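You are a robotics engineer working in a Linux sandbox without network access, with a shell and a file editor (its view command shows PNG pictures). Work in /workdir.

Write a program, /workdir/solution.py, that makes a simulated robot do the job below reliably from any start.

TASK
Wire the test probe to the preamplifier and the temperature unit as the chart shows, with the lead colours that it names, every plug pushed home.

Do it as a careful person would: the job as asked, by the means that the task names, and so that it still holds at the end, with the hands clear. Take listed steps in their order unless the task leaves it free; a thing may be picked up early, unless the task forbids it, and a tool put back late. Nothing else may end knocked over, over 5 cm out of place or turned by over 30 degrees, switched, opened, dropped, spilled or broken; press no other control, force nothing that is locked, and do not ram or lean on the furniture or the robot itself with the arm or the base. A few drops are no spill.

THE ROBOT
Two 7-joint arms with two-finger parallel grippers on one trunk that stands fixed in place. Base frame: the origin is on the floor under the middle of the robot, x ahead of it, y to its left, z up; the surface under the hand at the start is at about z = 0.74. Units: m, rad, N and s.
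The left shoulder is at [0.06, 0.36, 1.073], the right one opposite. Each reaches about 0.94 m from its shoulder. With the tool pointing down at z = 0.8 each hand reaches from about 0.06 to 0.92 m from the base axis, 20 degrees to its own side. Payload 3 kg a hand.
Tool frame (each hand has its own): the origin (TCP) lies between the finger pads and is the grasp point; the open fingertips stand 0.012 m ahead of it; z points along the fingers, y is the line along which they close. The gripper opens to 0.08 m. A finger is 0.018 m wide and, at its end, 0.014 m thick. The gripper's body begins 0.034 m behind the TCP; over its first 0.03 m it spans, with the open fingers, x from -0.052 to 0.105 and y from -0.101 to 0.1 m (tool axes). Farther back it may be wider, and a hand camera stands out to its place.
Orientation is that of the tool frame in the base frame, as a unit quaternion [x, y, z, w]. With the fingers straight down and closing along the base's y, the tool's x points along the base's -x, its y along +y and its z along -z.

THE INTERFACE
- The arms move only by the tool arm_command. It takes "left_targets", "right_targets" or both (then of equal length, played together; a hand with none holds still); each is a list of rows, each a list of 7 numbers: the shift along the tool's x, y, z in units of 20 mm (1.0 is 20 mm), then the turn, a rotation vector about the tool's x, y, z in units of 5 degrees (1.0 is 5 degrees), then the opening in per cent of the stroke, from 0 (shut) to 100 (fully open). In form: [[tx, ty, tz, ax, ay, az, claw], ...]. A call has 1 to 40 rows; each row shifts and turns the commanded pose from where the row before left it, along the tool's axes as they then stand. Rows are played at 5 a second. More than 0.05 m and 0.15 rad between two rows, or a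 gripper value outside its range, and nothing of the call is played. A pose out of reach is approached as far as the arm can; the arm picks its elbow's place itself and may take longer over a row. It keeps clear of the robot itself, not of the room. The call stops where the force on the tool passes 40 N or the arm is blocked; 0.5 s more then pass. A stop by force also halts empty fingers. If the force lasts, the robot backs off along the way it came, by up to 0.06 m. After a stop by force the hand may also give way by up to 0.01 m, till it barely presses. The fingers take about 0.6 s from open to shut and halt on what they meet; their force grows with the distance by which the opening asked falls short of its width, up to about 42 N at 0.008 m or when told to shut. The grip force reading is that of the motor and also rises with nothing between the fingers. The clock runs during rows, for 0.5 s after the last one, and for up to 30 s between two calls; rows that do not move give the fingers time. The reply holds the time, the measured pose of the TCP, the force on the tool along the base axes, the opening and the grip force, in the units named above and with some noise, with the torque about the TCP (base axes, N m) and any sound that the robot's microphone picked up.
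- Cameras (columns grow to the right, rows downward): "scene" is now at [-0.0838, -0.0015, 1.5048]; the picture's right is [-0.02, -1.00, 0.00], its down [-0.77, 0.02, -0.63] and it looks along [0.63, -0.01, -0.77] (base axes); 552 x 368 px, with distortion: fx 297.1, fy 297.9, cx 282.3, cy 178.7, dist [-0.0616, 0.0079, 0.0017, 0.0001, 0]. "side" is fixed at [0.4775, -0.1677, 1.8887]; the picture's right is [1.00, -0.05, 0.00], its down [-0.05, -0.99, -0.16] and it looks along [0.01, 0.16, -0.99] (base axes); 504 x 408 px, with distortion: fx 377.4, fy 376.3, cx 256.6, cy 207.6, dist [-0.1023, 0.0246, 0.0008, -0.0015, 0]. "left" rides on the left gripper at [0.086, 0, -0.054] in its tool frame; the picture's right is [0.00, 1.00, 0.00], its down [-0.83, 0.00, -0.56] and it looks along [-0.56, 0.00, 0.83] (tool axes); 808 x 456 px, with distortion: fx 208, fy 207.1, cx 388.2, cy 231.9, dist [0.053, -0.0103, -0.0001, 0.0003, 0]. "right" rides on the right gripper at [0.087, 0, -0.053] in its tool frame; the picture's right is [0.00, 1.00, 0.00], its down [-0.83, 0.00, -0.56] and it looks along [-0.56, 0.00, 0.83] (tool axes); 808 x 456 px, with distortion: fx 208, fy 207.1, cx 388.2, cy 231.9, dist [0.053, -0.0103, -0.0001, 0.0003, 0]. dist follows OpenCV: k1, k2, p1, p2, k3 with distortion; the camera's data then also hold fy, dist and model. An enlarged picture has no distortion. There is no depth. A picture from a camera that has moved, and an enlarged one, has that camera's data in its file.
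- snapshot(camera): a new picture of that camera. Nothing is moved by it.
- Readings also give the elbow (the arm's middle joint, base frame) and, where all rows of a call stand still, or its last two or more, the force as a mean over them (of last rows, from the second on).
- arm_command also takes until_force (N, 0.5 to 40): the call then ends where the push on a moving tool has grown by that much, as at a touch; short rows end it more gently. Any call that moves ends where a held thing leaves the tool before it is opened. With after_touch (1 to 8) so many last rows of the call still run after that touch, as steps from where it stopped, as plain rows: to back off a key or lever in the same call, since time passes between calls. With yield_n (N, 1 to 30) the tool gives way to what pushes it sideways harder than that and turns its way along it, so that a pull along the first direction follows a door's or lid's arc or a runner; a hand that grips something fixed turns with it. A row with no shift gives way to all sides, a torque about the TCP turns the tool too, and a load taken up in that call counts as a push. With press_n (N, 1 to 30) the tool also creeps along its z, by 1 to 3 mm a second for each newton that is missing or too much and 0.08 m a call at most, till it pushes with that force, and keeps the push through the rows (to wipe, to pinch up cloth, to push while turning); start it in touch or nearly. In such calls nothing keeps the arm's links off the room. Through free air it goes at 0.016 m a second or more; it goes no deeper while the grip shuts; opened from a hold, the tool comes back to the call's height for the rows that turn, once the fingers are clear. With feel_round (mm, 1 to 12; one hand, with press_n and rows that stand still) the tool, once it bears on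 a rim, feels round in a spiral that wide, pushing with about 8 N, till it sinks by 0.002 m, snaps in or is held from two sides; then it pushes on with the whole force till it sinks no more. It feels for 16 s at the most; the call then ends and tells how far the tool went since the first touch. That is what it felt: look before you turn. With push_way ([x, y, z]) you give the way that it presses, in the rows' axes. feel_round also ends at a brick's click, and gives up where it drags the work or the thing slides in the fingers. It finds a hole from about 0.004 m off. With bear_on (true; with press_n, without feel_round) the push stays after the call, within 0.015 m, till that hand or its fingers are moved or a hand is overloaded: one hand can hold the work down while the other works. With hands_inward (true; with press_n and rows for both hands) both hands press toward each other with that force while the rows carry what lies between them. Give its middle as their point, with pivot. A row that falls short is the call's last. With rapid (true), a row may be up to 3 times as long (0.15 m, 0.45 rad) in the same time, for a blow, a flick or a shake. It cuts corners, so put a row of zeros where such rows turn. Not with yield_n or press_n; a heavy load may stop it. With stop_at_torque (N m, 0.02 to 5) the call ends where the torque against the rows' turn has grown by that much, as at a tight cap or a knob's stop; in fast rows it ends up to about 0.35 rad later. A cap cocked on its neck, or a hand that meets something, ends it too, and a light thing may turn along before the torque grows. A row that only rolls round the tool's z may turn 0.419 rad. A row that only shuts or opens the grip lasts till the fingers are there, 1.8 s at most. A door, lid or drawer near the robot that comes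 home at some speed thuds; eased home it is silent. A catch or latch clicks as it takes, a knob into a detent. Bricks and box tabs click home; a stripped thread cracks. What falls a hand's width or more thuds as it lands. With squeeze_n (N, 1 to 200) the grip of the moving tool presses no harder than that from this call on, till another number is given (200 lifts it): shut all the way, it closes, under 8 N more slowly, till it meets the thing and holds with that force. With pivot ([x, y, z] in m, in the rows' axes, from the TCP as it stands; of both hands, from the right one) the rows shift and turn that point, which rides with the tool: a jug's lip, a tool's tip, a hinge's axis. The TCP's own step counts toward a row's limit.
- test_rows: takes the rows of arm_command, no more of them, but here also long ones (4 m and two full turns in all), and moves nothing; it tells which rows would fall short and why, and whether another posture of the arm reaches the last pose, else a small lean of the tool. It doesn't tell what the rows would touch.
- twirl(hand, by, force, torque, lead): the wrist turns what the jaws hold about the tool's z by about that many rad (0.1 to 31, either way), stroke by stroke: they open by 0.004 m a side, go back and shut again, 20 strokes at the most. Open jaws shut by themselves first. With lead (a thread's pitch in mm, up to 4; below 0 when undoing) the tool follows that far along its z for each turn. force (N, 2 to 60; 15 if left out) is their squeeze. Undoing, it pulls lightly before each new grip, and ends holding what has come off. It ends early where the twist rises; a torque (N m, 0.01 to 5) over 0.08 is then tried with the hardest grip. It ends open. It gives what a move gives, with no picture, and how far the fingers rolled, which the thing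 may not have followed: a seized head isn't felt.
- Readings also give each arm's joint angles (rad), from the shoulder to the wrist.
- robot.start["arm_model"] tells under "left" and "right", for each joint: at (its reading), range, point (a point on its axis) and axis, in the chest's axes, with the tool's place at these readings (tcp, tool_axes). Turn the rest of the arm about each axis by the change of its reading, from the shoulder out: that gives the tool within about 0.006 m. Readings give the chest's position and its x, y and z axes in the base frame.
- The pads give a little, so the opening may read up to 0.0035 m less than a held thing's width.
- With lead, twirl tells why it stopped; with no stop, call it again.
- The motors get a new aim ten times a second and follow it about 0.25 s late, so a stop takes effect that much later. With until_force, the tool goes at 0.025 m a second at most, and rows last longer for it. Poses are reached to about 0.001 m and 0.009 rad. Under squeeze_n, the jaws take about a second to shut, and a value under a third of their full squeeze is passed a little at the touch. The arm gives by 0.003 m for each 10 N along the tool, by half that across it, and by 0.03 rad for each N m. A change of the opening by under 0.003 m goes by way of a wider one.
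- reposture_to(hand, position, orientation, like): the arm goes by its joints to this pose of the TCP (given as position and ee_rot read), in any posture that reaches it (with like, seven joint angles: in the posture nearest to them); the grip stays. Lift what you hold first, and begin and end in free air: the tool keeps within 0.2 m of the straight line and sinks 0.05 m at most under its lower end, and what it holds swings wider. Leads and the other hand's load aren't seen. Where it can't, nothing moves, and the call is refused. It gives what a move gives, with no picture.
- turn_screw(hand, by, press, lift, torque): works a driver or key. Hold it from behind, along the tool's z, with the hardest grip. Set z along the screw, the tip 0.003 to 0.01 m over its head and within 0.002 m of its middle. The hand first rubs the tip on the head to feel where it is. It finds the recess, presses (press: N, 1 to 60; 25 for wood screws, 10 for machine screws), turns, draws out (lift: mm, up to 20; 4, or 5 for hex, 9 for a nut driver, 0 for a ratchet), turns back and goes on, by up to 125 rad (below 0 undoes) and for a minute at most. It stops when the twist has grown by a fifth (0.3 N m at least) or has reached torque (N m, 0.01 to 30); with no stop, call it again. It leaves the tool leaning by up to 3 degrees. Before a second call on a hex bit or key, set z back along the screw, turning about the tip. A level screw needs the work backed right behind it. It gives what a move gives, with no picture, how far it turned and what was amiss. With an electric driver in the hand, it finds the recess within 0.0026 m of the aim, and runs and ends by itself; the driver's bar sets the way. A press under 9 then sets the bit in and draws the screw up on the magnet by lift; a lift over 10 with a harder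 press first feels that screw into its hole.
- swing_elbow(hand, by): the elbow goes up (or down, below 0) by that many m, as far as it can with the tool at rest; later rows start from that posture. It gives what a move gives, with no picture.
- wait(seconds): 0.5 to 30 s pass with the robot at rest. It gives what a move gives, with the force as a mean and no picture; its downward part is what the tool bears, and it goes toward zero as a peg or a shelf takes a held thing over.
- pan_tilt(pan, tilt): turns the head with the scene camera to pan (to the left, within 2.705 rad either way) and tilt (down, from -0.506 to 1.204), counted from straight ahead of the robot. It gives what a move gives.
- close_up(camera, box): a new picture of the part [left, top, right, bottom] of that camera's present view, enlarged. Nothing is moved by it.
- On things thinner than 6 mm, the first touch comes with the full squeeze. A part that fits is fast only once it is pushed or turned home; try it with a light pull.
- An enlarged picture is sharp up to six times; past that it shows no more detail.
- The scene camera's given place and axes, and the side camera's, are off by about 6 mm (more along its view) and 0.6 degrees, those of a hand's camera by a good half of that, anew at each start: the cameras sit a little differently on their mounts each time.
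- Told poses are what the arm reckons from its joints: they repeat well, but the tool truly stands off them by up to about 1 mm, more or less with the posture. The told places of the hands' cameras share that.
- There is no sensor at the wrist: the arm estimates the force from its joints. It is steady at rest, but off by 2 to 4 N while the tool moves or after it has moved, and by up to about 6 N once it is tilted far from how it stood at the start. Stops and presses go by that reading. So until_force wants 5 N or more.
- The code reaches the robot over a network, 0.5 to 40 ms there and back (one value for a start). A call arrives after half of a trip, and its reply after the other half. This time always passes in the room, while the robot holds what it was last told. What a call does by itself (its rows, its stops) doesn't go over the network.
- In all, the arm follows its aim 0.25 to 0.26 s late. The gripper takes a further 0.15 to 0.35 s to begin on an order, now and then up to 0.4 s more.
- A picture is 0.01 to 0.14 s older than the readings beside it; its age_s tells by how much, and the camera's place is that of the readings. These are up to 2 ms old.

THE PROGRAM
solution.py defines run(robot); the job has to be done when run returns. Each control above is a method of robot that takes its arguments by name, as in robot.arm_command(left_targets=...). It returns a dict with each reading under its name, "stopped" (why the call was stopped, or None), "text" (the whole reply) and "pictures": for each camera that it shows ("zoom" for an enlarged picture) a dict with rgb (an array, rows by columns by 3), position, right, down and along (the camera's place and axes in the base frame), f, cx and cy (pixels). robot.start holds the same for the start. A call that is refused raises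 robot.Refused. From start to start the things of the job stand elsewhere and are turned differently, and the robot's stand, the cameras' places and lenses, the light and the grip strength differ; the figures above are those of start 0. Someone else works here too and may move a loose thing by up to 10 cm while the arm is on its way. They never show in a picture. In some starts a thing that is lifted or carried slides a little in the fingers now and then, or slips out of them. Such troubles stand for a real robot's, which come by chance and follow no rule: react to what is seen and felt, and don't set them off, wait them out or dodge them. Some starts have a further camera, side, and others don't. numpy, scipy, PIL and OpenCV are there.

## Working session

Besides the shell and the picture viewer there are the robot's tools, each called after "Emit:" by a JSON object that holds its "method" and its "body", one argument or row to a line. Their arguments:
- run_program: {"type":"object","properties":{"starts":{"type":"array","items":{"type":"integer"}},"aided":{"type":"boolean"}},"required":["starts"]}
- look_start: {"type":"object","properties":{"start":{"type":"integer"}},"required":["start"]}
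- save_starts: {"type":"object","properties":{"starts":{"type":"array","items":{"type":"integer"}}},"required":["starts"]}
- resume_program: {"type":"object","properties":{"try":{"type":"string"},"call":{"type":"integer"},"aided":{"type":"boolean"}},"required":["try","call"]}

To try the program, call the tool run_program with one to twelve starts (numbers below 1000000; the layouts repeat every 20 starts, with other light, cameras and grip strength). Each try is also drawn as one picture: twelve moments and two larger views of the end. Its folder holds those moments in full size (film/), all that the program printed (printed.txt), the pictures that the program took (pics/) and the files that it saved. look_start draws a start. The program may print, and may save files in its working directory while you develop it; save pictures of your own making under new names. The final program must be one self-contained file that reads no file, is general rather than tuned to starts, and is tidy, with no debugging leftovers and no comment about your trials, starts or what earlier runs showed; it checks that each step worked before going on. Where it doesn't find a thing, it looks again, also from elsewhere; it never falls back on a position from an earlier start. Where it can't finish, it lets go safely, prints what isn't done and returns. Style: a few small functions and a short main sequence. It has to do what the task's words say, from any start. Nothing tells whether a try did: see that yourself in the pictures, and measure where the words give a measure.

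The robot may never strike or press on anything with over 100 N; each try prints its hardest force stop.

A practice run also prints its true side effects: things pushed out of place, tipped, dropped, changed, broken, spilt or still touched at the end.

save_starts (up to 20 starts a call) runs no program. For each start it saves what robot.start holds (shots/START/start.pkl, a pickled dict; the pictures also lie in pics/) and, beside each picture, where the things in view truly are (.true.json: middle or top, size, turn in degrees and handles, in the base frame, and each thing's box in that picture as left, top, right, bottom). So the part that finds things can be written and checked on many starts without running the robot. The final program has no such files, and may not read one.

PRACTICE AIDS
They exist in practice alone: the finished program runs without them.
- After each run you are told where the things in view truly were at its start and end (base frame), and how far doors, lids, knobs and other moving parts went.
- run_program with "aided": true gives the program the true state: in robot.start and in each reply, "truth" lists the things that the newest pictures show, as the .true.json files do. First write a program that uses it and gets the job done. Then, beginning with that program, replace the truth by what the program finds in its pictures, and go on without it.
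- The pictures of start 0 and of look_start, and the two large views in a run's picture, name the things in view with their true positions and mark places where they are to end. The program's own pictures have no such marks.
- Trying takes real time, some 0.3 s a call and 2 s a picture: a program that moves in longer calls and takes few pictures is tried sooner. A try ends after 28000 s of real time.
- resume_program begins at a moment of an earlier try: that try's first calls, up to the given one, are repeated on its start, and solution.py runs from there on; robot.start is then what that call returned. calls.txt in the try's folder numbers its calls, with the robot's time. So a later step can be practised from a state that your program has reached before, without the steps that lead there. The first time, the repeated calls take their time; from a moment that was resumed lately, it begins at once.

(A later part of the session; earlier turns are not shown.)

```bash
cd /workdir; cat src/a_core.py src/b_boxes.py
```

```text
"""Wire the test probe to the preamplifier and the temperature unit as the chart shows.

Poses are 4x4 matrices. A hand's pose has x ahead, y to the left and z up when its fingers point
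down; a plug's has x along its pin; a socket's and a box's have x pointing into the front face.
Lengths are in metres and angles in degrees.
"""
from contextlib import suppress
from dataclasses import dataclass, field, replace
from itertools import product

import cv2
import numpy as np
from numpy.linalg import inv, norm
from scipy.optimize import least_squares
from scipy.spatial.transform import Rotation

TABLE = 0.74
SOCKET_Z = TABLE + 0.045
BOX_TOP = TABLE + 0.107
BOX_DEPTH = 0.15
BOX_WIDTH = {4: 0.22, 2: 0.16}            # by the number of sockets
SOCKET_PITCH = {4: 0.05, 2: 0.07}
LABEL_Z, TITLE_Z = 0.0236, 0.0492         # above the sockets
HUES = {"red": 0, "yellow": 48, "green": 135, "blue": 222}
RADIUS, REAR, FRONT = 0.008, -0.013, 0.007  # a plug's coloured barrel, counted from the plug's middle
TIP, HOME = 0.025, 0.015                  # from a plug's middle to its tip, and to the face when it is home
PLUG_Z, CABLE_Z = TABLE + RADIUS, TABLE + 0.0022
TILT = 23                                 # forward lean of a hand that plugs in
HIGH = BOX_TOP + 0.025                    # a hand at this height clears the tops of the boxes
OVERHEAD = TABLE + 0.32                   # and at this height what stands on them
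HANGING = TABLE + 0.53                    # a lead held at this height hangs clear of the table
TUG = 9                                   # the most that a lead is pulled with, in newtons
POSTURES = {"left": [-0.2, -0.6, 0.0, 2.6, 0.0, 1.2, -0.2],     # joint angles of the arms at rest: the right
            "right": [-1.1, -0.8, 0.7, 2.5, 0.5, 1.3, -0.7]}    # elbow is tucked in, away from the wall
TILE, TILE_RES = 0.022, 0.0004            # size and grain of the pieces by which a face is matched


class Snag(Exception):
    """A step did not work out."""


# ---------------------------------------------------------------- geometry

def frame(x=0.0, y=0.0, z=0.0, yaw=0.0, pitch=0.0, roll=0.0):
    """A pose, or a stack of poses if given arrays. Pitch raises the x axis."""
    x, y, z, yaw, pitch, roll = np.broadcast_arrays(x, y, z, yaw, pitch, roll)
    pose = np.zeros(x.shape + (4, 4))
    pose[..., :3, :3] = Rotation.from_euler("ZYX", np.stack([yaw, -pitch, roll], -1), degrees=True).as_matrix()
    pose[..., 3] = np.stack([x, y, z, np.ones(x.shape)], -1)
    return pose


def place(pose, points):
    """Points given in a pose's own axes, in the outer frame."""
    return np.atleast_2d(points) @ np.swapaxes(pose[..., :3, :3], -1, -2) + pose[..., None, :3, 3]


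def spot(pose):
    return pose[:3, 3]


def heading(pose):
    return np.degrees(np.arctan2(pose[1, 0], pose[0, 0]))


def slope(pose):
    return np.degrees(np.arcsin(pose[2, 0]))


def raised(pose, height=HIGH):
    return frame(z=height - pose[2, 3]) @ pose


def lattice(xs, ys, zs):
    return np.array(list(product(xs, ys, zs)), float)


def between(start, end, step, turn):
    """Evenly spaced poses after start up to end, at most step metres and turn radians apart."""
    swing = Rotation.from_matrix(start[:3, :3].T @ end[:3, :3]).as_rotvec()
    count = int(np.ceil(max(norm(spot(end) - spot(start)) / step, norm(swing) / turn, 1)))
    shares = np.arange(1, count + 1)[:, None] / count
    poses = frame(*(spot(start) + shares * (spot(end) - spot(start))).T)
    poses[:, :3, :3] = start[:3, :3] @ Rotation.from_rotvec(shares * swing).as_matrix()
    return list(poses)


def search(score, spread, rounds=14, count=240):
    """Cross-entropy search round zero: the best parameters found, and their score."""
    random = np.random.default_rng(0)
    best, scatter = np.zeros(len(spread)), np.diag(np.square(spread))
    for _ in range(rounds):
        trials = random.multivariate_normal(best, scatter, count)
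        steps = trials[np.argsort(-score(trials))[:count // 8]] - best
        best, scatter = best + steps.mean(0), steps.T @ steps / len(steps)
    return best, score(best[None])[0]


# ---------------------------------------------------------------- cameras and hands

def camera_pose(picture):
    pose = frame(*picture["position"])
    pose[:3, :3] = np.transpose([picture["right"], picture["down"], picture["along"]])
    return pose


class View:
    """A picture and the pose of the camera that took it."""

    def __init__(self, picture, pose, gains=1.0):
        self.rgb = np.float32(picture["rgb"] * gains)
        self.grey = self.rgb.mean(2)
        self.pose, self.tints = pose, {}
        self.lens = np.array([[picture["f"], 0, picture["cx"]], [0, picture["f"], picture["cy"]], [0, 0, 1]])

    def tint(self, colour):
        """How strongly each pixel has a lead's colour, from 0 to 1."""
        if colour not in self.tints:
            chroma = self.rgb @ np.exp(1j * np.radians(np.array([0, 120, 240]) - HUES[colour]))
            self.tints[colour] = np.float32(np.maximum(chroma.real - np.abs(chroma.imag), 0) / (self.rgb.max(2) + 25))
        return self.tints[colour]

    def pixels(self, points):
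        rays = (points - spot(self.pose)) @ self.pose[:3, :3] @ self.lens.T
        return rays[..., :2] / np.maximum(rays[..., 2:], 1e-3)

    def sample(self, image, points):
        return cv2.remap(image, self.pixels(points).astype(np.float32), None, cv2.INTER_LINEAR,
                         borderMode=cv2.BORDER_REPLICATE)

    def share(self, colour, poses, xs, ys):
        """The mean tint of a colour on a grid in the x-y plane of each of the poses."""
        return self.sample(self.tint(colour), place(poses, lattice(xs, ys, [0]))).mean(1)

    def flat(self, image, pose, width, height, res):
        """The image redrawn on the y-z plane of a pose, as seen along its x axis."""
        size = 2 * round(width / res / 2) + 1, 2 * round(height / res / 2) + 1
        corner = place(pose, [0, size[0] // 2 * res, size[1] // 2 * res])[0]
        sheet = np.transpose([-res * pose[:3, 1], -res * pose[:3, 2], corner - spot(self.pose)])
        return cv2.warpPerspective(image, self.lens @ self.pose[:3, :3].T @ sheet, size,
                                   flags=cv2.INTER_LINEAR | cv2.WARP_INVERSE_MAP)


class Hand:
    """One arm with its gripper and camera."""
    FLIP = np.array([-1.0, 1.0, -1.0])    # between a hand's axes and the tool's

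    def __init__(self, robot, side):
        self.robot, self.side = robot, side
        self.outward = 1 if side == "left" else -1
        self.note(robot.start)
        self.goal, self.opening, self.gains = self.pose, 0.08, 1.0
        self.mount = inv(self.pose) @ camera_pose(robot.start["pictures"][side])

    @property
    def empty(self):
        return self.opening > 0 or self.width < 0.002

    def note(self, reply):
        self.pose = frame(*reply[self.side + "_position"])
        self.pose[:3, :3] = Rotation.from_quat(reply[self.side + "_ee_rot"]).as_matrix() * self.FLIP
        self.force = np.array(reply[self.side + "_wrist_force"])
        self.width = reply[self.side + "_gripper_width"]
        self.heard = str(reply.get("heard", ""))
        self.joints = reply[self.side + "_joint angles"]
        self.stopped = reply["stopped"]

    def order(self, control, **arguments):
        try:
            return getattr(self.robot, control)(**arguments)
        except self.robot.Refused as refusal:
            raise Snag(f"the {self.side} arm refused ({refusal})") from None

    def rows(self, poses):
        rows = []
        for start, end in zip([self.goal, *poses], poses):
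            step = inv(start) @ end
            turn = Rotation.from_matrix(step[:3, :3]).as_rotvec(degrees=True)
            rows.append([*(spot(step) * self.FLIP / 0.02), *(turn * self.FLIP / 5), self.opening / 0.0008])
        return {self.side + "_targets": np.round(rows, 6).tolist()}

    def play(self, poses, **options):
        """One row for each pose. Tells whether the arm stopped early."""
        for first in range(0, len(poses), 40):
            self.note(self.order("arm_command", **self.rows(poses[first:first + 40]), **options))
            self.goal = self.pose if self.stopped else poses[first:first + 40][-1]
            #D log_reply(self, DEV['reply'])
            if self.stopped:
                break
        return bool(self.stopped)

    def check_arrival(self):
        if self.stopped or norm(spot(self.pose) - spot(self.goal)) > 0.01:
            self.goal = self.pose
            raise Snag(f"the {self.side} arm did not arrive ({self.stopped or 'out of reach'})")

    def go(self, *stations, step=0.04, **options):
        """Move straight from station to station."""
        poses = [self.goal]
        for station in stations:
            poses += between(poses[-1], station, step, 0.13)
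        self.play(poses[1:], **options)
        self.check_arrival()

    def carry(self, *stations):
        """Move slowly with a lead in the fingers, giving up where it pulls or is lost."""
        for station in stations:
            rest = self.force
            for _ in range(2):
                stopped = self.play(between(self.goal, station, 0.04, 0.13), until_force=TUG)
                if not stopped or norm(self.force - rest) > 2.5 or self.empty:
                    break
            self.check_arrival()

    def reposture(self, pose):
        """Go to a pose by the joints, in the posture nearest to the arm's one at rest."""
        turn = Rotation.from_matrix(pose[:3, :3] * self.FLIP).as_quat()
        self.note(self.order("reposture_to", hand=self.side, position=spot(pose).tolist(), orientation=turn.tolist(),
                             like=POSTURES[self.side]))
        #D log('REPOSTURE', pp(self.pose), np.round(self.joints, 1).tolist())
        self.goal = self.pose
        self.go(pose)

    def travel(self, pose):
        """Move through free air, changing the arm's posture if the straight way is out of reach."""
        if not self.empty:
            self.carry(pose)
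        elif self.reaches(pose):
            self.go(pose)
        else:
            self.reposture(pose)

    def settle(self, pose):
        """Correct what the arm's readings say is missing to a pose that it has just been sent to."""
        self.go(pose @ inv(self.pose) @ self.goal)

    def set_fingers(self, opening):
        self.opening = opening
        self.play([self.goal] * 3)

    def reaches(self, *stations):
        return not any("fall short" in key for key in self.order("test_rows", **self.rows(stations)))

    def look(self, points):
        """An enlarged picture that covers the points."""
        pose, wide = self.pose @ self.mount, self.robot.start["pictures"][self.side]
        size = np.array(wide["rgb"].shape[1::-1])
        pixels = np.clip(View(wide, pose).pixels(points), 0, size)
        half = np.maximum(np.ptp(pixels, axis=0) / 2, size / 12)
        middle = np.clip((pixels.min(0) + pixels.max(0)) / 2, half, size - half)
        box = [int(round(edge)) for edge in (*(middle - half), *(middle + half))]
        return View(self.order("close_up", camera=self.side, box=box)["pictures"]["zoom"], pose, self.gains)


def pad_edges(width):
    """Points on the outline of the dark finger pads as the hand's camera sees it, and the ways outward."""
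    points, ways = [], []
    for side, share in product((-1, 1), np.linspace(0, 1, 8)):
        across = side * (width / 2 + 0.003 + 0.004 * share)
        points += [(-0.009, side * (width / 2 + 0.0091), 0.005 - 0.012 * share), (-0.009, across, -0.0092),
                   (0.009, across, 0.0058)]
        ways += [(0, side, 0), (0, 0, -1), (0, 0, 1)]
    return np.array(points), np.array(ways)


def calibrate(hand):
    """Learn how the camera really sits from the finger pads, and its colour cast from the table behind them."""
    hand.opening = 0.04
    hand.travel(frame(0.34, 0.28 * hand.outward, 1.1, pitch=-25))
    view = hand.look(place(hand.pose, lattice([-0.009], [-0.045, 0.045], [-0.026, 0.03])))
    points, ways = pad_edges(hand.width)
    light = np.sqrt(np.minimum(cv2.GaussianBlur(view.grey, (0, 0), 1.5), np.median(view.grey)))

    def shifts(trials):
        return hand.mount @ frame(*trials.T) @ inv(hand.mount)

    def contrast(trials):
        seen = hand.pose @ inv(shifts(trials))
        return sum(view.sample(light, place(seen, points + gap * ways))
                   - view.sample(light, place(seen, points - gap * ways)) for gap in (0.0003, 0.001, 0.002, 0.004)).mean(1)

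    best, score = search(contrast, [0.004, 0.004, 0.005, 0.3], rounds=20, count=1200)
    #D log('calibrate', hand.side, best * [1000, 1000, 1000, 1], score)
    if score > 4:
        hand.mount = hand.mount @ frame(*best)
    white = np.median(view.rgb, axis=(0, 1))
    hand.gains = white.mean() / white


# ---------------------------------------------------------------- boxes and sockets

@dataclass(eq=False)
class Box:
    pose: np.ndarray                      # the middle of the row of sockets
    count: int
    face: np.ndarray = None               # picture of the front, from just under the sockets to its top

    @property
    def offsets(self):
        return SOCKET_PITCH[self.count] * ((self.count - 1) / 2 - np.arange(self.count))

    def corners(self, margin):
        half = BOX_WIDTH[self.count] / 2 + margin
        return place(self.pose, lattice([0], [-half, half], [-0.015 - margin, 0.06 + margin]))

    def cut(self, y, z, width, height):
        row, column = np.array(self.face.shape) // 2 - [round((z - LABEL_Z) / TILE_RES), round(y / TILE_RES)]
        across, up = round(width / TILE_RES / 2), round(height / TILE_RES / 2)
        return self.face[row - up:row + up + 1, column - across:column + across + 1]

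    def tiles(self):
        """The sockets and the pieces of print on the face, as (y, z, picture)."""
        places = [(y + aside, LABEL_Z) for y in self.offsets for aside in (-0.008, 0.008)]
        places += [(y, 0) for y in self.offsets] + [(y, TITLE_Z) for y in np.arange(-0.06, 0.061, 0.02)]
        places = np.round(np.array(places) / TILE_RES) * TILE_RES
        return [(y, z, self.cut(y, z, TILE, TILE)) for y, z in places]


@dataclass(eq=False)
class Socket:
    box: Box
    offset: float
    colour: str                           # of the lead that belongs in it
    wired: bool = False

    @property
    def pose(self):
        return self.box.pose @ frame(y=self.offset)


def radii(res):
    steps = np.arange(-round(TILE / res / 2), round(TILE / res / 2) + 1) * res
    return np.hypot(*np.meshgrid(steps, steps))


def socket_tile(res):
    """What a socket looks like: a dark hole in a light ring with a dark outline."""
    shade = np.select([radii(res) < 0.0034, radii(res) < 0.0093], [0, 1], 0.3)
    return cv2.GaussianBlur(shade.astype(np.float32), (0, 0), 0.0006 / res)


def match_tile(image, tile, res):
    """Likeness of the tile's round middle to each place in the image."""
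    mask = (radii(res) < 0.0102).astype(np.float32)
    likeness = cv2.matchTemplate(image - image.mean(), tile - tile.mean(), cv2.TM_CCOEFF_NORMED, mask=mask)
    return np.where(np.abs(likeness) <= 1, likeness, 0)


def find_sockets(view, res=0.0008):
    """Floor-plan places at which the view shows a socket, as (likeness, x, y)."""
    found, tile = [], socket_tile(res)
    grey = cv2.GaussianBlur(view.grey, (0, 0), 0.7)
    for yaw, reach in product((-25, 0, 25), np.arange(0.14, 0.54, 0.0015)):
        pose = frame(*spot(view.pose)[:2], SOCKET_Z, yaw) @ frame(reach)
        likeness = match_tile(view.flat(grey, pose, 0.7, TILE, res), tile, res)[0]
        for column in np.flatnonzero(likeness > 0.7):
            found.append((likeness[column], *place(pose, [0, (len(likeness) // 2 - column) * res, 0])[0, :2]))
    return found


def group_sockets(found):
    """Boxes, from left to right, wherever sockets stand in an evenly spaced row."""
    sockets, boxes = [], []
    for _, *point in sorted(found, reverse=True):
        if all(norm(point - other) > 0.03 for other in sockets):
            sockets.append(np.array(point))
    for count in sorted(SOCKET_PITCH, reverse=True):
        for left, right in product(sockets, sockets):
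            across = left - right
            row = np.linspace(left, right, count)
            if (across[1] > 0.6 * norm(across) and abs(norm(across) / (count - 1) / SOCKET_PITCH[count] - 1) < 0.1
                    and all(norm(sockets - point, axis=1).min() < 0.008 for point in row)
                    and all(norm(row.mean(0) - spot(box.pose)[:2]) > 0.16 for box in boxes)):
                boxes.append(Box(frame(*row.mean(0), SOCKET_Z, np.degrees(np.arctan2(-across[0], across[1]))), count))
    return sorted(boxes, key=lambda box: -box.pose[1, 3])


def align(view, pose, tiles, least):
    """The pose at which a face with these tiles (y, z, picture) is seen, or None if too few of them fit."""
    for reach in (0.012, 0.003):
        points, seen = [], []
        for y, z, tile in tiles:
            patch = view.flat(view.grey, pose @ frame(0, y, z), TILE + 2 * reach, TILE + 2 * reach, TILE_RES)
            likeness = match_tile(patch, tile, TILE_RES)
            _, best, _, peak = cv2.minMaxLoc(likeness)
            if best > 0.7:
                points.append((0, y, z))
                seen.append((0, *((y, z) + (len(likeness) // 2 - np.array(peak)) * TILE_RES)))
        if len(points) < least:
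            return None
        seen = view.pixels(place(pose, seen))
        millimetre = view.lens[0, 0] / norm(spot(pose) - spot(view.pose)) / 1000

        def misses(change):
            moved = pose @ frame(*change)
            return np.append((view.pixels(place(moved, points)) - seen) / millimetre, (moved[2, 3] - SOCKET_Z) * 200)

        fit = least_squares(misses, np.zeros(4), loss="soft_l1", f_scale=0.3, x_scale=[1, 1, 1, 1000])
        pose = pose @ frame(*fit.x)
    #D log('align', len(tiles), len(points), np.sum(norm(fit.fun[:-1].reshape(-1, 2), axis=1) < 1), 'rms', fit.fun[:-1].std(), pp(pose))
    return pose if np.sum(norm(fit.fun[:-1].reshape(-1, 2), axis=1) < 1) >= least else None


def nearer_hand(hands, pose):
    return hands[int(pose[1, 3] < 0)]


def park(*hands):
    """Take empty hands out of the way, and unwind their arms."""
    for hand in hands:
        pose = frame(0.42, 0.43 * hand.outward, 1.1)
        if hand.goal[2, 3] < BOX_TOP:
            hand.go(raised(hand.goal))
        hand.opening = 0.08
        if not np.allclose(hand.goal, pose):
            hand.travel(pose)
        if not np.allclose(hand.joints, POSTURES[hand.side], atol=0.6):
            hand.reposture(pose)


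def before(pose):
    """Where a hand stands to see the face round a socket or of a box."""
    return pose @ frame(-0.075, 0, 0.118, pitch=TILT)


def study_face(hands, box, aside=0.0):
    """Look at a box from the front, to learn its exact pose and keep a picture of its face."""
    hand = nearer_hand(hands, box.pose)
    hand.travel(before(box.pose @ frame(y=aside)))
    view = hand.look(box.corners(0.02))
    park(hand)
    pose = align(view, box.pose, [(y, 0, socket_tile(TILE_RES)) for y in box.offsets], box.count)
    if pose is not None:
        box.pose = pose
        box.face = view.flat(view.grey, pose @ frame(z=LABEL_Z), BOX_WIDTH[box.count], 0.076, TILE_RES)
    return pose is not None


def find_boxes(hands):
    """The three boxes, looked for from one place after another."""
    boxes = []
    for x, y in ((0.47, 0.18), (0.52, 0.3), (0.52, 0.05), (0.45, 0.38)):
        found = []
        for hand in hands:
            hand.travel(frame(x, y * hand.outward, 0.98, pitch=18))
            found += find_sockets(hand.look(lattice([x + 0.06, x + 0.38], hand.pose[1, 3] + [-0.27, 0.27], [0.76, 0.81])))
            park(hand)
        for box in group_sockets(found):
            #D log('group', box.count, pp(box.pose))
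            if all(norm(spot(box.pose) - spot(other.pose)) > 0.15 for other in boxes) and study_face(hands, box):
                boxes.append(box)
        if len(boxes) == 3:
            return sorted(boxes, key=lambda box: -box.pose[1, 3])
    raise Snag("the three boxes were not found")


def rediscover(view, box, res=0.0016):
    """Where within a hand's breadth of its last place the view shows the face of a box that was moved."""
    face = cv2.resize(box.face, None, fx=TILE_RES / res, fy=TILE_RES / res, interpolation=cv2.INTER_AREA)
    grey, found = cv2.GaussianBlur(view.grey, (0, 0), 1.2), []
    for yaw, ahead in product(range(-30, 31, 6), np.arange(-0.12, 0.121, 0.003)):
        pose = box.pose @ frame(ahead, yaw=yaw)
        strip = view.flat(grey, pose @ frame(z=LABEL_Z), BOX_WIDTH[box.count] + 0.26, (len(face) + 2) * res, res)
        likeness = cv2.matchTemplate(strip, face, cv2.TM_CCOEFF_NORMED).max(0)
        found.append((likeness.max(), pose @ frame(y=(len(likeness) / 2 - np.argmax(likeness)) * res)))
    return max(found, key=lambda one: one[0])[1]


def check_box(hand, box, offset=0.0):
    """Go in front of a box and measure its pose anew, following it if it was moved. Gives the view."""
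    for _ in range(3):
        hand.travel(before(box.pose @ frame(y=offset)))
        view = hand.look(box.corners(0.02))
        pose = align(view, box.pose, box.tiles(), 5)
        if pose is not None:
            box.pose = pose
            return view
        hand.travel(frame(-0.04, 0, 0.04) @ hand.goal)
        view = hand.look(box.corners(0.12))
        pose = align(view, rediscover(view, box), box.tiles(), 5)
        #D log('REDISCOVER', pose is not None and pp(pose))
        box.pose = box.pose if pose is None else pose
    raise Snag("a box was lost from sight")
```

```bash
cd /workdir; cat src/e_plan.py
```

```text
# ---------------------------------------------------------------- planning

HAND_HULL = np.vstack([
    lattice([-0.022, 0, 0.022], np.linspace(-0.102, 0.102, 25), [0.034]),               # body
    lattice([-0.032, 0, 0.032], np.linspace(-0.102, 0.102, 25), [0.07, 0.11]),
    lattice([0.03, 0.041, 0.052], [-0.016, 0, 0.016], [0.0465, 0.082]),                 # plug of the gripper's cable
    lattice([-0.11, -0.096, -0.078, -0.05], [-0.012, 0.012], [0.052, 0.08]),            # camera
    lattice([-0.045, 0, 0.045], [-0.045, 0, 0.045], [0.12, 0.16, 0.2]),                 # wrist
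    lattice([-0.009, 0.009], [-0.027, 0, 0.027], [-0.011, 0, 0.007]),                   # fingers
    lattice([-0.01, 0.01], [-0.039, 0.039], [0.023, 0.034])])
GRIP = frame(-0.009, 0, 0.0076, pitch=TILT)       # the hand's pose in the axes of the plug that it holds
LONG_GRIP = frame(-0.014, 0, 0.0078, pitch=28)    # less firm, but it keeps the hand farther from the boxes
UPRIGHT = frame(z=TABLE + 0.0125 - PLUG_Z)        # the same for a cable


@dataclass
class Bench:
    hands: list
    boxes: list
    sockets: list
    views: list = field(default_factory=list)       # the latest pictures of the table
    setbacks: list = field(default_factory=list)    # places at which a grasp came to nothing
    moves: list = field(default_factory=list)       # the grasps made so far
    snags: int = 0

    @property
    def front(self):
        return min(box.pose[0, 3] for box in self.boxes)

    def view_of(self, pose):
        return min(self.views, key=lambda view: norm(spot(view.pose) - spot(pose)))

    def clearance(self, points):
        """The least distance from the points to the boxes, a column on each, and the plugs that are in."""
        solids = [(socket.pose @ frame(-0.035), (0.035, 0.012, RADIUS)) for socket in self.sockets if socket.wired]
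        for box in self.boxes:
            middle = box.pose @ frame(BOX_DEPTH / 2)
            solids += [(middle, (BOX_DEPTH / 2, BOX_WIDTH[box.count] / 2, BOX_TOP - SOCKET_Z)), (middle, (0.042, 0.04, 0.24))]
        gaps = [np.abs(place(inv(pose), points.reshape(-1, 3))) - half for pose, half in solids]
        return min((norm(np.maximum(gap, 0), axis=1) + np.minimum(gap.max(1), 0)).min() for gap in gaps)

    def room(self, *poses):
        return self.clearance(place(np.array(poses), HAND_HULL))

    def open_sockets(self, colour):
        return [socket for socket in self.sockets if socket.colour == colour and not socket.wired]

    def failures(self, grasp):
        return sum(norm(point - spot(grasp.part)) < 0.02 for point in self.setbacks)

    def anchors(self, colour):
        return [spot(socket.pose) for socket in self.sockets if socket.colour == colour and socket.wired]


@dataclass(eq=False)
class Grasp:
    """A way to take a lead: by a plug's barrel, or by its cable if there is slack."""
    colour: str
    part: np.ndarray                      # the pose of what is taken
    grip: np.ndarray                      # the hand's pose in its axes
    skew: float = 0.0                     # by how much the closing fingers turn it
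    slack: float = 0.0                    # the length of cable between the fingers and the plug

    @property
    def thickness(self):
        """What the opening reads once it is held."""
        return 0.004 if self.slack else 0.0146

    @property
    def pose(self):
        aim = raised(self.part, PLUG_Z) if self.slack else self.part @ frame(0.00008 * abs(self.skew))
        return aim @ frame(*spot(self.grip), self.skew, slope(self.grip))

    @property
    def opening(self):
        skew = np.radians(abs(self.skew))
        return self.thickness / np.cos(skew) + 0.018 * np.tan(skew) + 0.0085

    def laying(self, plug):
        """The hand's pose with the lead lying straight behind a plug."""
        return plug @ frame(-self.slack) @ self.grip

    def clutter(self, view):
        """The share of the fingers' ground on which the view shows a lead that is not to be taken."""
        half = self.opening / 2 + 0.014
        ground = frame(*spot(self.pose)[:2], TABLE + 0.004, heading(self.pose))
        points = place(ground, lattice(np.linspace(-0.008, 0.014, 12), np.linspace(-half, half, 27), [0]))[None]
        own = np.abs(place(inv(self.part), points[0])[:, 1]) < self.thickness / 2 + 0.006
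        return np.mean(np.any([(view.sample(view.tint(colour), points)[0] > 0.25) & ~(own & (colour == self.colour))
                               for colour in HUES], axis=0))


def backed(pose, socket, distance):
    return frame(*(-distance * socket.pose[:3, 0])) @ pose


def strain(hand, pose):
    """How awkward a pose is for an arm, by how far it stretches or folds it."""
    reach = norm(place(pose, [0, 0, 0.21])[0, :2] - [0.06, 0.36 * hand.outward])
    return reach / 2 + 20 * max(reach - 0.68, 0) + 100 * max((0.35 if pose[2, 0] > 0.1 else 0.27) - reach, 0)


def stance(bench, socket, grip):
    """The hand's pose with the held plug home, rolled about the pin as the neighbours ask, and the room left."""
    bench, options = replace(bench, sockets=[other for other in bench.sockets if other is not socket]), []
    for roll in range(-40, 41, 2):
        home = socket.pose @ frame(-HOME, roll=roll) @ grip
        ready = backed(home, socket, 0.022)
        room = bench.room(raised(ready), *between(raised(ready), ready, 0.015, 1), backed(home, socket, 0.011), home)
        room = min(room, place(home, HAND_HULL)[:, 2].min() - TABLE - 0.002, 0.008)
        options.append((room - 0.00002 * abs(roll), home, room))
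    return max(options, key=lambda option: option[0])[1:]


def grip_for(bench, socket):
    return GRIP if stance(bench, socket, GRIP)[1] > 0.005 else LONG_GRIP


def survey(bench):
    """Look at the table from above with both hands. Gives the loose plugs and the pieces of cable."""
    middle = np.mean([box.pose[1, 3] for box in bench.boxes])
    back, aside = ((0.14, 0.21), (0.17, 0.14), (0.12, 0.27))[bench.snags % 3]
    bench.views, plugs, pieces = [], [], []
    park(*bench.hands)
    for hand in bench.hands:
        x, y = bench.front - back, middle + aside * hand.outward
        hand.travel(frame(x, y, 1.0, pitch=-8))
        view = hand.look(lattice([x - 0.19, x + 0.2], [y - 0.3, y + 0.3], [TABLE]))
        park(hand)
        bench.views.append(view)
        for colour in filter(bench.open_sockets, HUES):
            pieces += [(colour, pose) for pose in cable_pieces(view, colour, [x, y], 0.44)]
            for _, pose in loose_plugs(view, colour, [x, y], 0.64):
                if bench.clearance(np.linspace(spot(pose), spot(view.pose), 70)) > 0.003:
                    plugs.append((abs(pose[1, 3] - y), colour, pose))
    distinct = []
    for _, colour, pose in sorted(plugs, key=lambda plug: plug[0]):
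        if all(other != colour or norm(spot(seen) - spot(pose)) > 0.02 for other, seen in distinct):
            distinct.append((colour, pose))
    for view, (colour, pose) in product(bench.views, distinct):
        mark_pin(view, colour, pose)
    #D log('SURVEY', ' '.join(c[0] + pp(p)[:-11] + ')' for c, p in distinct), len(pieces))
    return distinct, pieces


def priority(bench, colour):
    """Leads are finished one by one, in the order of their sockets; one that gives trouble has to wait."""
    sockets = bench.open_sockets(colour)
    turn = 2 * min(socket.pose[1, 3] for socket in sockets) if len(sockets) == 2 else -10
    return turn + 0.5 * sum(move.colour == colour for move in bench.moves)


def trouble(bench, grasp):
    """How much is to be feared of taking a lead from the table in this way."""
    room = bench.room(grasp.pose)
    if room < 0.005:
        return np.inf
    clutter = grasp.clutter(bench.view_of(grasp.part))
    twist = abs(grasp.skew) / 100 + max(abs(grasp.skew) - 30, 0) / 10 + max(abs(heading(grasp.pose)) - 40, 0) / 80
    return 2 * bench.failures(grasp) + twist + 25 * clutter + 40 * max(clutter - 0.04, 0) + 150 * max(0.013 - room, 0)


def wirings(bench, plugs):
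    """Ways to take a plug to a socket, as (cost, hand, grasp, socket)."""
    for colour, pose in plugs:
        for socket in bench.open_sockets(colour):
            grip = grip_for(bench, socket)
            for skew in range(-45, 46, 15):
                grasp = Grasp(colour, pose, grip, skew)
                risk = trouble(bench, grasp)
                for hand in bench.hands:
                    yield risk + strain(hand, grasp.pose) + strain(hand, socket.pose @ frame(-HOME) @ grip), hand, grasp, socket


def shifts(bench, plugs, pieces):
    """Ways to take a cable, best just behind a loose plug, and lay it down better, as (cost, hand, grasp, None)."""
    found = [(2 + 15 * abs(slack - 0.065), Grasp(colour, pose, UPRIGHT, slack=slack)) for colour, plug in plugs
             for slack, pose in follow_cable(bench.view_of(plug), colour, plug) if slack > 0.05]
    found += [(5, Grasp(colour, pose @ frame(yaw=flip), UPRIGHT, slack=0.12))
              for (colour, pose), flip in product(pieces, (0, 180)) if not bench.anchors(colour)]
    for doubt, grasp in found:
        risk = doubt + trouble(bench, grasp) + sum(move.colour == grasp.colour and move.slack > 0 for move in bench.moves)
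        for hand in bench.hands:
            yield risk + 2 * strain(hand, grasp.pose), hand, grasp, None


def grasp_in(bench, socket):
    """The way to take the plug that is in a socket."""
    grip = grip_for(bench, socket)
    return Grasp(socket.colour, stance(bench, socket, grip)[0] @ inv(grip), grip)


def restarts(bench):
    """Ways to draw out the plug of a half-wired lead and begin that lead anew, as (cost, hand, grasp, socket)."""
    for socket in bench.sockets:
        if socket.wired and bench.open_sockets(socket.colour):
            grasp = grasp_in(bench, socket)
            risk = 4.5 + 3 * sum(norm(spot(move.part) - spot(grasp.part)) < 0.02 for move in bench.moves)
            for hand in bench.hands:
                yield risk + 2 * strain(hand, grasp.pose), hand, grasp, socket


def free_place(bench, hand, grasp, aim, anchor=None):
    """A clear place on the table for a plug that is to go to the point aim, with the lead's other end at anchor."""
    ends = [box.pose[1, 3] + side * BOX_WIDTH[box.count] / 2 for box in bench.boxes for side in (-1, 1)]
    ground = lattice(np.linspace(-0.05, 0.04, 31), np.linspace(-0.054, 0.054, 37), [-0.005, 0.03])
    weights = np.exp(-((ground[:, 0] + 0.005) / 0.035) ** 2 - (ground[:, 1] / 0.04) ** 2)

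    def cost(pose):
        view = bench.view_of(pose)
        crowd = sum(view.sample(view.tint(other), place(pose, ground)[None])[0] > 0.25 for other in HUES if other != grasp.colour)
        total = 25 * crowd @ weights / weights.sum() + 30 * max(0.09 - bench.clearance(spot(pose)), 0)
        total += 2 * norm(spot(pose) - aim) + strain(hand, frame(0.03) @ pose @ GRIP)
        total += min(strain(other, pose @ GRIP) for other in bench.hands)
        if anchor is not None:
            aside = pose[1, 3] - anchor[1]
            total += 40 * max(0.08 - abs(aside), norm(spot(pose) - anchor) - 0.3 + grasp.slack / 2, 0)
            total += 6 * abs(aim[1] - anchor[1]) * (aside * (aim[1] - anchor[1]) < 0)
        return total

    backs = np.arange(0.07, min(0.171, 0.22 - grasp.slack), 0.02)
    places = lattice(bench.front - backs, np.arange(min(ends), max(ends), 0.015), [PLUG_Z])
    best = min(frame(*places.T), key=cost)
    #D log('PLACE', grasp.colour, pp(best), cost(best))
    return best


def draw_out_way(grasp, landing, end):
    """The hand's stations for lifting a whole lead clear, and laying its hanging plug down straight at landing."""
    x, y = spot(landing)[:2]
    behind = max(x - 0.06, 0.4)
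    points = [(*spot(grasp.pose)[:2], HANGING), (x + 0.09, y, HANGING), (x + 0.09, y, HANGING - 0.06),
              (behind, y, HANGING - 0.18), (behind, (y + end[1]) / 2, HANGING - 0.3)]
    return [frame(*point, pitch=slope(grasp.grip)) for point in points]


def choose(bench, plugs, pieces):
    """The cheapest move that an arm can reach, as (hand, grasp, socket, place to lay down, way to draw out)."""
    options = [(cost + priority(bench, grasp.colour), hand, grasp, socket) for cost, hand, grasp, socket in
               (*wirings(bench, plugs), *shifts(bench, plugs, pieces), *restarts(bench)) if cost < np.inf]
    for cost, hand, grasp, socket in sorted(options, key=lambda option: option[0])[:60]:
        approach = raised(grasp.pose, OVERHEAD), grasp.pose
        if not hand.reaches(*approach):
            continue
        goals = sorted(bench.open_sockets(grasp.colour), key=lambda goal: -hand.outward * goal.pose[1, 3])
        first = socket or goals[0]
        rest = None if socket else free_place(bench, hand, grasp, spot(first.pose), *bench.anchors(grasp.colour))
        end = ([before(socket.pose), stance(bench, socket, grasp.grip)[0]] if socket
               else [raised(grasp.laying(rest)), grasp.laying(rest)])
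        way = [station for goal in goals if goal is not first for station in
               draw_out_way(grasp, free_place(bench, hand, grasp, spot(goal.pose), spot(end[-1])), spot(end[-1]))]
        if hand.reaches(*approach, raised(grasp.pose), *way, *end):
            #D log('CHOOSE', cost, hand.side, f'cable{grasp.slack:.3f}' if grasp.slack else 'RESTART' if socket.wired else 'LONG' if grasp.grip is LONG_GRIP else 'plug', grasp.colour, pp(grasp.part), 'skew', grasp.skew, 'clutter', grasp.clutter(bench.view_of(grasp.part)), socket and pp(socket.pose))
            return hand, grasp, socket, rest, way
    raise Snag("no lead can be taken")
```

```bash
cd /workdir; cat src/f_do.py src/d_plugs.py
```

```text
# ---------------------------------------------------------------- handling

def around(pose, reach):
    return place(pose, lattice([-reach, reach], [-reach, reach], [0]))


def measure_plug(hand, grasp, upper):
    """The pose of a plug, from a view of it and a second one from lower down."""
    near = [one for one in loose_plugs(upper, grasp.colour, spot(grasp.part), 0.1)
            if norm(spot(one[1]) - spot(grasp.part)) < 0.015 and one[1][:3, 0] @ grasp.part[:3, 0] > 0.9]
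    if not near:
        raise Snag("the plug is no longer there")
    grasp.part = max(near, key=lambda one: one[0])[1]
    hand.go(raised(grasp.pose, TABLE + 0.06), until_force=15)
    views = [upper, hand.look(around(grasp.part, 0.03))]
    plug, score = fit_plug(views, grasp.colour, grasp.part, [0.003, 0.001, 0.003, 2, 3])
    #D log('MEASURE', pp(plug), score, 'clutter', grasp.clutter(upper), truth_of(grasp.colour, plug))
    if plug[2, 3] < PLUG_Z + 0.0018 and plug[2, 0] > -0.12:
        plug, score = fit_plug(views, grasp.colour, grasp.part, [0.002, 0.001, 0, 2, 0])
        #D log('FLAT', pp(plug), score, truth_of(grasp.colour, plug))
    if score < 0.2:
        raise Snag("the plug is no longer there")
    return plug


def measure_cable(grasp, view):
    """The pose of a piece of cable, from a view along it."""
    near = [pose for pose in cable_pieces(view, grasp.colour, spot(grasp.part), 0.03)
            if abs(pose[:3, 0] @ grasp.part[:3, 0]) > 0.8]
    if not near:
        raise Snag("the cable is no longer there")
    piece = min(near, key=lambda pose: norm(spot(pose) - spot(grasp.part)))
    #D log('CABLE', pp(piece))
    return piece @ frame(yaw=180 * (piece[:3, 0] @ grasp.part[:3, 0] < 0))


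def holding(hand, grasp):
    return hand.opening == 0 and abs(hand.width - grasp.thickness) < 0.0014


def sink(hand, height):
    """Lower the hand to a height, the last millimetres slowly. Tells whether it got there."""
    for above, step in ((0.003, 0.004), (0, 0.001)):
        if hand.play(between(hand.goal, frame(z=height + above - hand.pose[2, 3]) @ hand.goal, step, 1), until_force=8):
            break
    return hand.pose[2, 3] < height + 0.003


def pick(bench, hand, grasp):
    """Take a plug or a cable from the table and lift it."""
    bench.setbacks.append(spot(grasp.part))
    hand.opening = 0.05
    hand.travel(raised(grasp.pose, OVERHEAD))
    hand.go(raised(grasp.pose))
    view = hand.look(around(grasp.part, 0.045))
    #D log('CLUTTER', grasp.clutter(view))
    if grasp.clutter(view) > 0.045 * bench.failures(grasp):
        raise Snag("another lead is in the way of the fingers")
    grasp.part = measure_cable(grasp, view) if grasp.slack else measure_plug(hand, grasp, view)
    if bench.room(grasp.pose) < 0.002:
        raise Snag("there is no room for the hand")
    hand.opening = grasp.opening
    hand.go(frame(z=0.02) @ grasp.pose, step=0.01, until_force=15)
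    hand.settle(frame(z=0.02) @ grasp.pose)
    if not sink(hand, grasp.pose[2, 3]):
        raise Snag("something is in the way of the fingers")
    hand.set_fingers(0)
    if not holding(hand, grasp):
        raise Snag("the fingers did not close on the one thing")
    hand.carry(raised(hand.goal))
    bench.setbacks.pop()


def unplug(bench, hand, grasp, socket):
    """Take the plug that is in a socket, draw it out and lift it."""
    check_box(hand, socket.box, socket.offset)
    home = stance(bench, socket, grasp.grip)[0]
    above = home @ frame(z=0.025)
    hand.opening = 0.026
    hand.go(raised(above))
    hand.go(above, backed(home, socket, 0.001), step=0.01, until_force=TUG)
    hand.set_fingers(0)
    socket.wired = not hand.empty
    if not holding(hand, grasp):
        release(hand)
        raise Snag("the fingers did not close on a plug in the socket")
    socket.wired = False
    hand.go(backed(home, socket, 0.022), step=0.002, until_force=15)
    hand.carry(raised(hand.goal))


def release(hand, opening=0.026):
    """Open the fingers a little and draw them off along their own line, then up."""
    hand.set_fingers(max(opening, hand.width + 0.01, hand.opening))
    clear = hand.goal @ frame(z=0.025)
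    hand.go(clear, raised(clear, max(HIGH, clear[2, 3])), step=0.02)


def lay_down(hand, grasp, rest):
    """Bring the held lead's plug down at rest, backing up meanwhile so that it lies straight."""
    pose, drift = grasp.laying(rest), max(grasp.slack - 0.035, 0.03)
    hand.play(between(hand.goal, raised(frame(drift) @ pose, HIGH + grasp.slack / 3), 0.02, 0.1), until_force=TUG)
    hand.play(between(hand.goal, frame(-drift) @ raised(hand.goal, pose[2, 3] + 0.015), 0.02, 1), until_force=TUG)
    sink(hand, pose[2, 3] + 0.001)
    release(hand, 0.036)


def sight_in(hand, socket, grip, doubt):
    """With the pin before the socket, see how the plug has slipped in the fingers. Gives the grip as it is now.

    With doubt, a slip that is within the error of seeing it is not believed.
    """
    view = hand.look(place(socket.pose, lattice([0], [-0.085, 0.085], [-0.03, 0.04])))
    shade = cv2.GaussianBlur(np.log(view.tint(socket.colour) + 0.08), (0, 0), 1)
    rise, pitch, _ = lattice(np.arange(-0.008, 0.005, 0.00025), range(-12, 25), [0]).T
    slips, plug = frame(REAR, 0, rise, 0, pitch) @ frame(-REAR), hand.pose @ inv(grip)
    contrast = edge_contrast(view, shade, plug, plug @ slips, (0.0004, 0.0008))
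    #D log('SIGHT', pp(slips[np.argmax(contrast)]), contrast.max(), 'true in hand', truth_of(socket.colour, plug))
    #D keep(f"sight{DEV['calls']}_{socket.colour}", view, plug)
    if contrast.max() < 0.4:
        raise Snag("the plug has slipped in the fingers")
    tip = slips[np.argmax(contrast)] @ frame(TIP)
    rise, pitch = (seen - doubt * np.clip(seen, -error, error) for seen, error in ((tip[2, 3], 0.0012), (slope(tip), 2.5)))
    return frame(TIP) @ inv(frame(TIP, 0, rise, 0, pitch)) @ grip


def push_home(hand, grasp, socket, home):
    """Push the plug in by small steps, giving way sideways, until it snaps. Tells whether it did."""
    axis = socket.pose[:3, 0]
    hand.go(backed(home, socket, 0.017), step=0.005)
    hand.settle(backed(home, socket, 0.017))
    hand.play([backed(hand.goal, socket, -0.002)] * 3)
    rest, snapped, felt = hand.force, False, False
    for _ in range(40):
        load = hand.force - rest
        push, short = -load @ axis, (spot(home) - spot(hand.pose)) @ axis
        snapped |= "snap" in hand.heard
        #D log('push', round(short * 1000, 1), round(push, 1), np.round(socket.pose[:3, :3].T @ load, 1)[1:], hand.heard)
        if push > 8 and short > 0.0085 and not felt:
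            felt = True
            hand.play([hand.goal] * 2, press_n=9, feel_round=5, push_way=(axis @ hand.goal[:3, :3] * hand.FLIP).tolist())
            #D log('FELT', DEV['text'][-400:])
            hand.goal = hand.pose
            continue
        if push > (10 if snapped or short > 0.0095 else 18) or short < -0.005 or not holding(hand, grasp):
            break
        aside = load + push * axis
        step = axis * (0.002 if push < 6 else 0.001) + 0.0001 * aside * (norm(aside) > 2)
        if hand.play([frame(*step) @ hand.goal] * 3):
            break
    hand.play([backed(hand.goal, socket, max(push, 0) * 0.0003)])
    return snapped


def seated(view, socket):
    """Whether a view of the face shows the right plug home in the socket."""
    home = socket.pose @ frame(-HOME)
    plug, score = fit_plug([view], socket.colour, home, [0.004, 0.0005, 0, 1, 0], pivot=HOME + 0.004)
    #D log('SEATED', socket.colour, pp(inv(home) @ plug), score, truth_of(socket.colour, home))
    #D keep(f"seat{DEV['calls']}_{socket.colour}{socket.offset:.3f}", view, home)
    return score > 0.15 and (inv(home) @ plug)[0, 3] > -0.0045


def plug_in(bench, hand, grasp, socket):
    """Take the held plug to its socket and push it home, allowing for how it is seen to lie in the fingers."""
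    for doubt in (True, False):
        check_box(hand, socket.box, socket.offset)
        if not holding(hand, grasp):
            raise Snag("the plug has slipped in the fingers")
        ready = backed(stance(bench, socket, grasp.grip)[0], socket, 0.022)
        hand.carry(raised(ready))
        hand.go(ready, step=0.01, until_force=15)
        home, room = stance(bench, socket, sight_in(hand, socket, grasp.grip, doubt))
        #D log('STANCE', pp(home), room)
        if room < -0.0015:
            raise Snag("there is no room for the hand")
        socket.wired = push_home(hand, grasp, socket, home)
        if socket.wired:
            return release(hand)
        hand.go(backed(home, socket, 0.022), step=0.005)
        hand.carry(raised(hand.goal))
    raise Snag("the plug did not go in")


def let_go(bench, hand, grasp):
    """After a snag: put down what the hand holds, and get it clear."""
    if hand.empty or hand.goal[2, 3] < TABLE + 0.03:
        return release(hand)
    hand.play(between(hand.goal, raised(hand.goal, max(hand.goal[2, 3], HIGH)), 0.02, 1), until_force=TUG)
    lay_down(hand, grasp, free_place(bench, hand, grasp, spot(hand.pose), *bench.anchors(grasp.colour)))


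def make_move(bench, hand, grasp, socket, rest=None, way=()):
    """Take a lead along a way, then plug it in or, without a socket, lay it down at rest."""
    bench.moves.append(grasp)
    #D DEV['colour'] = grasp.colour
    try:
        if socket and socket.wired:
            unplug(bench, hand, grasp, socket)
        else:
            pick(bench, hand, grasp)
        hand.carry(*way)
        #D log('LAID', truths(DEV['colour']))
        if socket:
            plug_in(bench, hand, grasp, socket)
        else:
            lay_down(hand, grasp, rest)
    except Snag:
        let_go(bench, hand, grasp)
        raise


def inspect(bench):
    """Look at every socket, and redo the first one whose plug is not seen home. Tells whether all were."""
    for box in bench.boxes:
        park(*bench.hands)
        hand = nearer_hand(bench.hands, box.pose)
        view = check_box(hand, box)
        for socket in bench.sockets:
            if socket.box is box and not seated(view, socket) and not seated(check_box(hand, box, socket.offset), socket):
                make_move(bench, hand, grasp_in(bench, socket), socket)
                return False
    return True


def wire(bench):
    """Make moves until every plug is in and is seen to be home."""
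    for _ in range(32):
        try:
            if not all(socket.wired for socket in bench.sockets):
                make_move(bench, *choose(bench, *survey(bench)))
            elif inspect(bench):
                #D print('wired', _, 'moves', bench.snags, 'snags')
                return
        except Snag as snag:
            #D log('SNAG', snag)
            bench.snags += 1
    loose = [colour for colour in HUES if bench.open_sockets(colour)]
    raise Snag("these leads are not wired: " + ", ".join(loose) if loose else "not every plug was seen home")


def prepare(hands):
    """Set up the cameras, find the boxes and read the chart."""
    for hand in hands:
        hand.travel(frame(0.38, hand.pose[1, 3], 1.12))
    for hand in hands:
        calibrate(hand)
        park(hand)
    boxes = find_boxes(hands)
    return Bench(hands, boxes, read_chart(hands, boxes))


def run(robot):
    hands = [Hand(robot, "left"), Hand(robot, "right")]
    try:
        wire(prepare(hands))
    except Snag as snag:
        print("Not done:", snag)
    for hand in hands:
        with suppress(Snag):
            park(hand)

# ---------------------------------------------------------------- seeing plugs and cables

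def plug_outline(plug, eye):
    """Points on the outline of a plug's coloured part as seen from eye, and the ways outward, in the plug's axes."""
    sight = place(inv(plug), eye)[0]
    sight /= norm(sight)
    axis = np.array([1.0, 0, 0])
    side = np.cross(axis, sight) / norm(np.cross(axis, sight))
    bulge, ahead, slant = np.cross(axis, side) * np.sign(sight[0]), np.cross(sight, side), abs(sight[0])
    edges = [(x * axis + sign * RADIUS * side, sign * side)
             for x in np.linspace(REAR, FRONT, 2 + round(7 * norm(sight[1:]))) for sign in (-1, 1)]
    edges += [((REAR - back) * axis + sign * (0.0057 - 0.18 * back) * side, sign * side)
              for back in np.linspace(0.003, 0.012, 4) for sign in (-1, 1) if back * norm(sight[1:]) > RADIUS * slant]
    for angle, (x, sign) in product(np.radians(np.arange(18, 180, 12)), ((FRONT, 1), (REAR, -1))):
        if sign > 0 or abs(np.cos(angle)) > 0.65:
            way = slant * np.cos(angle) * side + sign * np.sin(angle) * ahead
            edges.append((x * axis + RADIUS * (np.cos(angle) * side + sign * np.sin(angle) * bulge), way / norm(way)))
    return np.swapaxes(edges, 0, 1)


def edge_contrast(view, image, plug, poses, gaps):
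    """For each of the poses near plug: by how much the image is stronger inside the outline than outside."""
    points, ways = plug_outline(plug, spot(view.pose))
    return np.mean([view.sample(image, place(poses, points - gap * ways))
                    - view.sample(image, place(poses, points + gap * ways)) for gap in gaps], axis=(0, 2))


def fit_plug(views, colour, plug, spread, pivot=0.0):
    """The pose near plug whose outline best fits the views, and its contrast.

    Spread is the doubt in x, y, z, yaw and pitch; the turns are about a point that far ahead of the middle.
    """
    tints = [cv2.GaussianBlur(view.tint(colour), (0, 0), 1) for view in views]

    def moved(trials):
        return plug @ frame(pivot) @ frame(*trials.T) @ frame(-pivot)

    def contrast(trials):
        poses = moved(trials)
        return np.mean([edge_contrast(view, tint, plug, poses, gaps) for view, tint in zip(views, tints)], axis=0)

    for gaps, scale in (((0.001, 0.002, 0.004), 1), ((0.0004, 0.0008, 0.0016), 0.4)):
        best, score = search(contrast, scale * np.array(spread), rounds=10)
        plug = moved(best)
    return plug, score


def from_above(view, colour, middle, size):
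    """A colour's tint on a level square, a millimetre to the pixel, and all turns of a pose at one of its pixels."""
    above = frame(*middle, pitch=-90)
    plan = view.flat(view.tint(colour), above, size, size, 0.001)
    return plan, lambda pixel: frame(*place(above, [0, *(len(plan) // 2 - pixel) * 0.001])[0], np.arange(0, 360, 5))


def loose_plugs(view, colour, middle, size):
    """Plugs of a colour that lie within a square of the table, as (contrast, pose)."""
    plan, turns_at = from_above(view, colour, [*middle[:2], PLUG_Z], size)
    cores = cv2.erode(np.uint8(plan > 0.25), cv2.getStructuringElement(cv2.MORPH_ELLIPSE, (11, 11)))
    _, _, stats, centres = cv2.connectedComponentsWithStats(cores)
    found = []
    for centre in centres[1:][stats[1:, cv2.CC_STAT_AREA] < 700]:
        turns = turns_at(centre)
        along = view.share(colour, turns, np.linspace(-0.026, -0.012, 8), [-0.002, 0, 0.002])
        beyond = view.share(colour, turns, [0.015, 0.021], [-0.004, 0.004])
        plug, score = max((fit_plug([view], colour, turns[np.argmax(along - beyond)] @ frame(yaw=flip) @ frame(0.003),
                                    [0.003, 0.002, 0, 8, 0]) for flip in (0, 180)), key=lambda fit: fit[1])
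        #D log('cand', colour, pp(plug), score)
        if score > 0.14:
            found.append((score, plug))
    return found


def mark_pin(view, colour, plug):
    """Count a plug's bare metal end as part of its lead in a view."""
    ends = view.pixels(place(plug, lattice([FRONT, TIP], [0], [0]))).astype(int).tolist()
    cv2.line(view.tint(colour), *ends, 1, round(RADIUS * view.lens[0, 0] / norm(spot(plug) - spot(view.pose))))


def cable_pieces(view, colour, middle, size):
    """Poses along the straight pieces of a colour's cable within a square of the table."""
    plan, turns_at = from_above(view, colour, [*middle[:2], CABLE_Z], size)
    plan, length, found = cv2.GaussianBlur(plan, (0, 0), 1.5), np.linspace(-0.014, 0.014, 15), []
    while plan.max() > 0.2:
        pixel = cv2.minMaxLoc(plan)[3]
        cv2.circle(plan, pixel, 12, 0, cv2.FILLED)
        turns = turns_at(np.array(pixel))
        contrast = view.share(colour, turns, length, [0]) - 2 * view.share(colour, turns, length, [-0.006, 0.006])
        if contrast.max() > 0.25:
            found.append(turns[np.argmax(contrast)])
    return found


def follow_cable(view, colour, plug):
    """The cable behind a loose plug, as (length of cable up to there, pose), as far as it can be followed."""
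    pose = plug @ frame(-0.025)
    for slack in np.arange(0.035, 0.13, 0.01):
        steps = raised(pose, np.interp(slack, [0.03, 0.07], [PLUG_Z, CABLE_Z])) @ frame(yaw=np.arange(-36, 37, 3))
        contrast = view.share(colour, steps, np.linspace(-0.018, -0.004, 8), [0])
        if contrast.max() < 0.15:
            return
        pose = steps[np.argmax(contrast)] @ frame(-0.01)
        yield slack, pose
```

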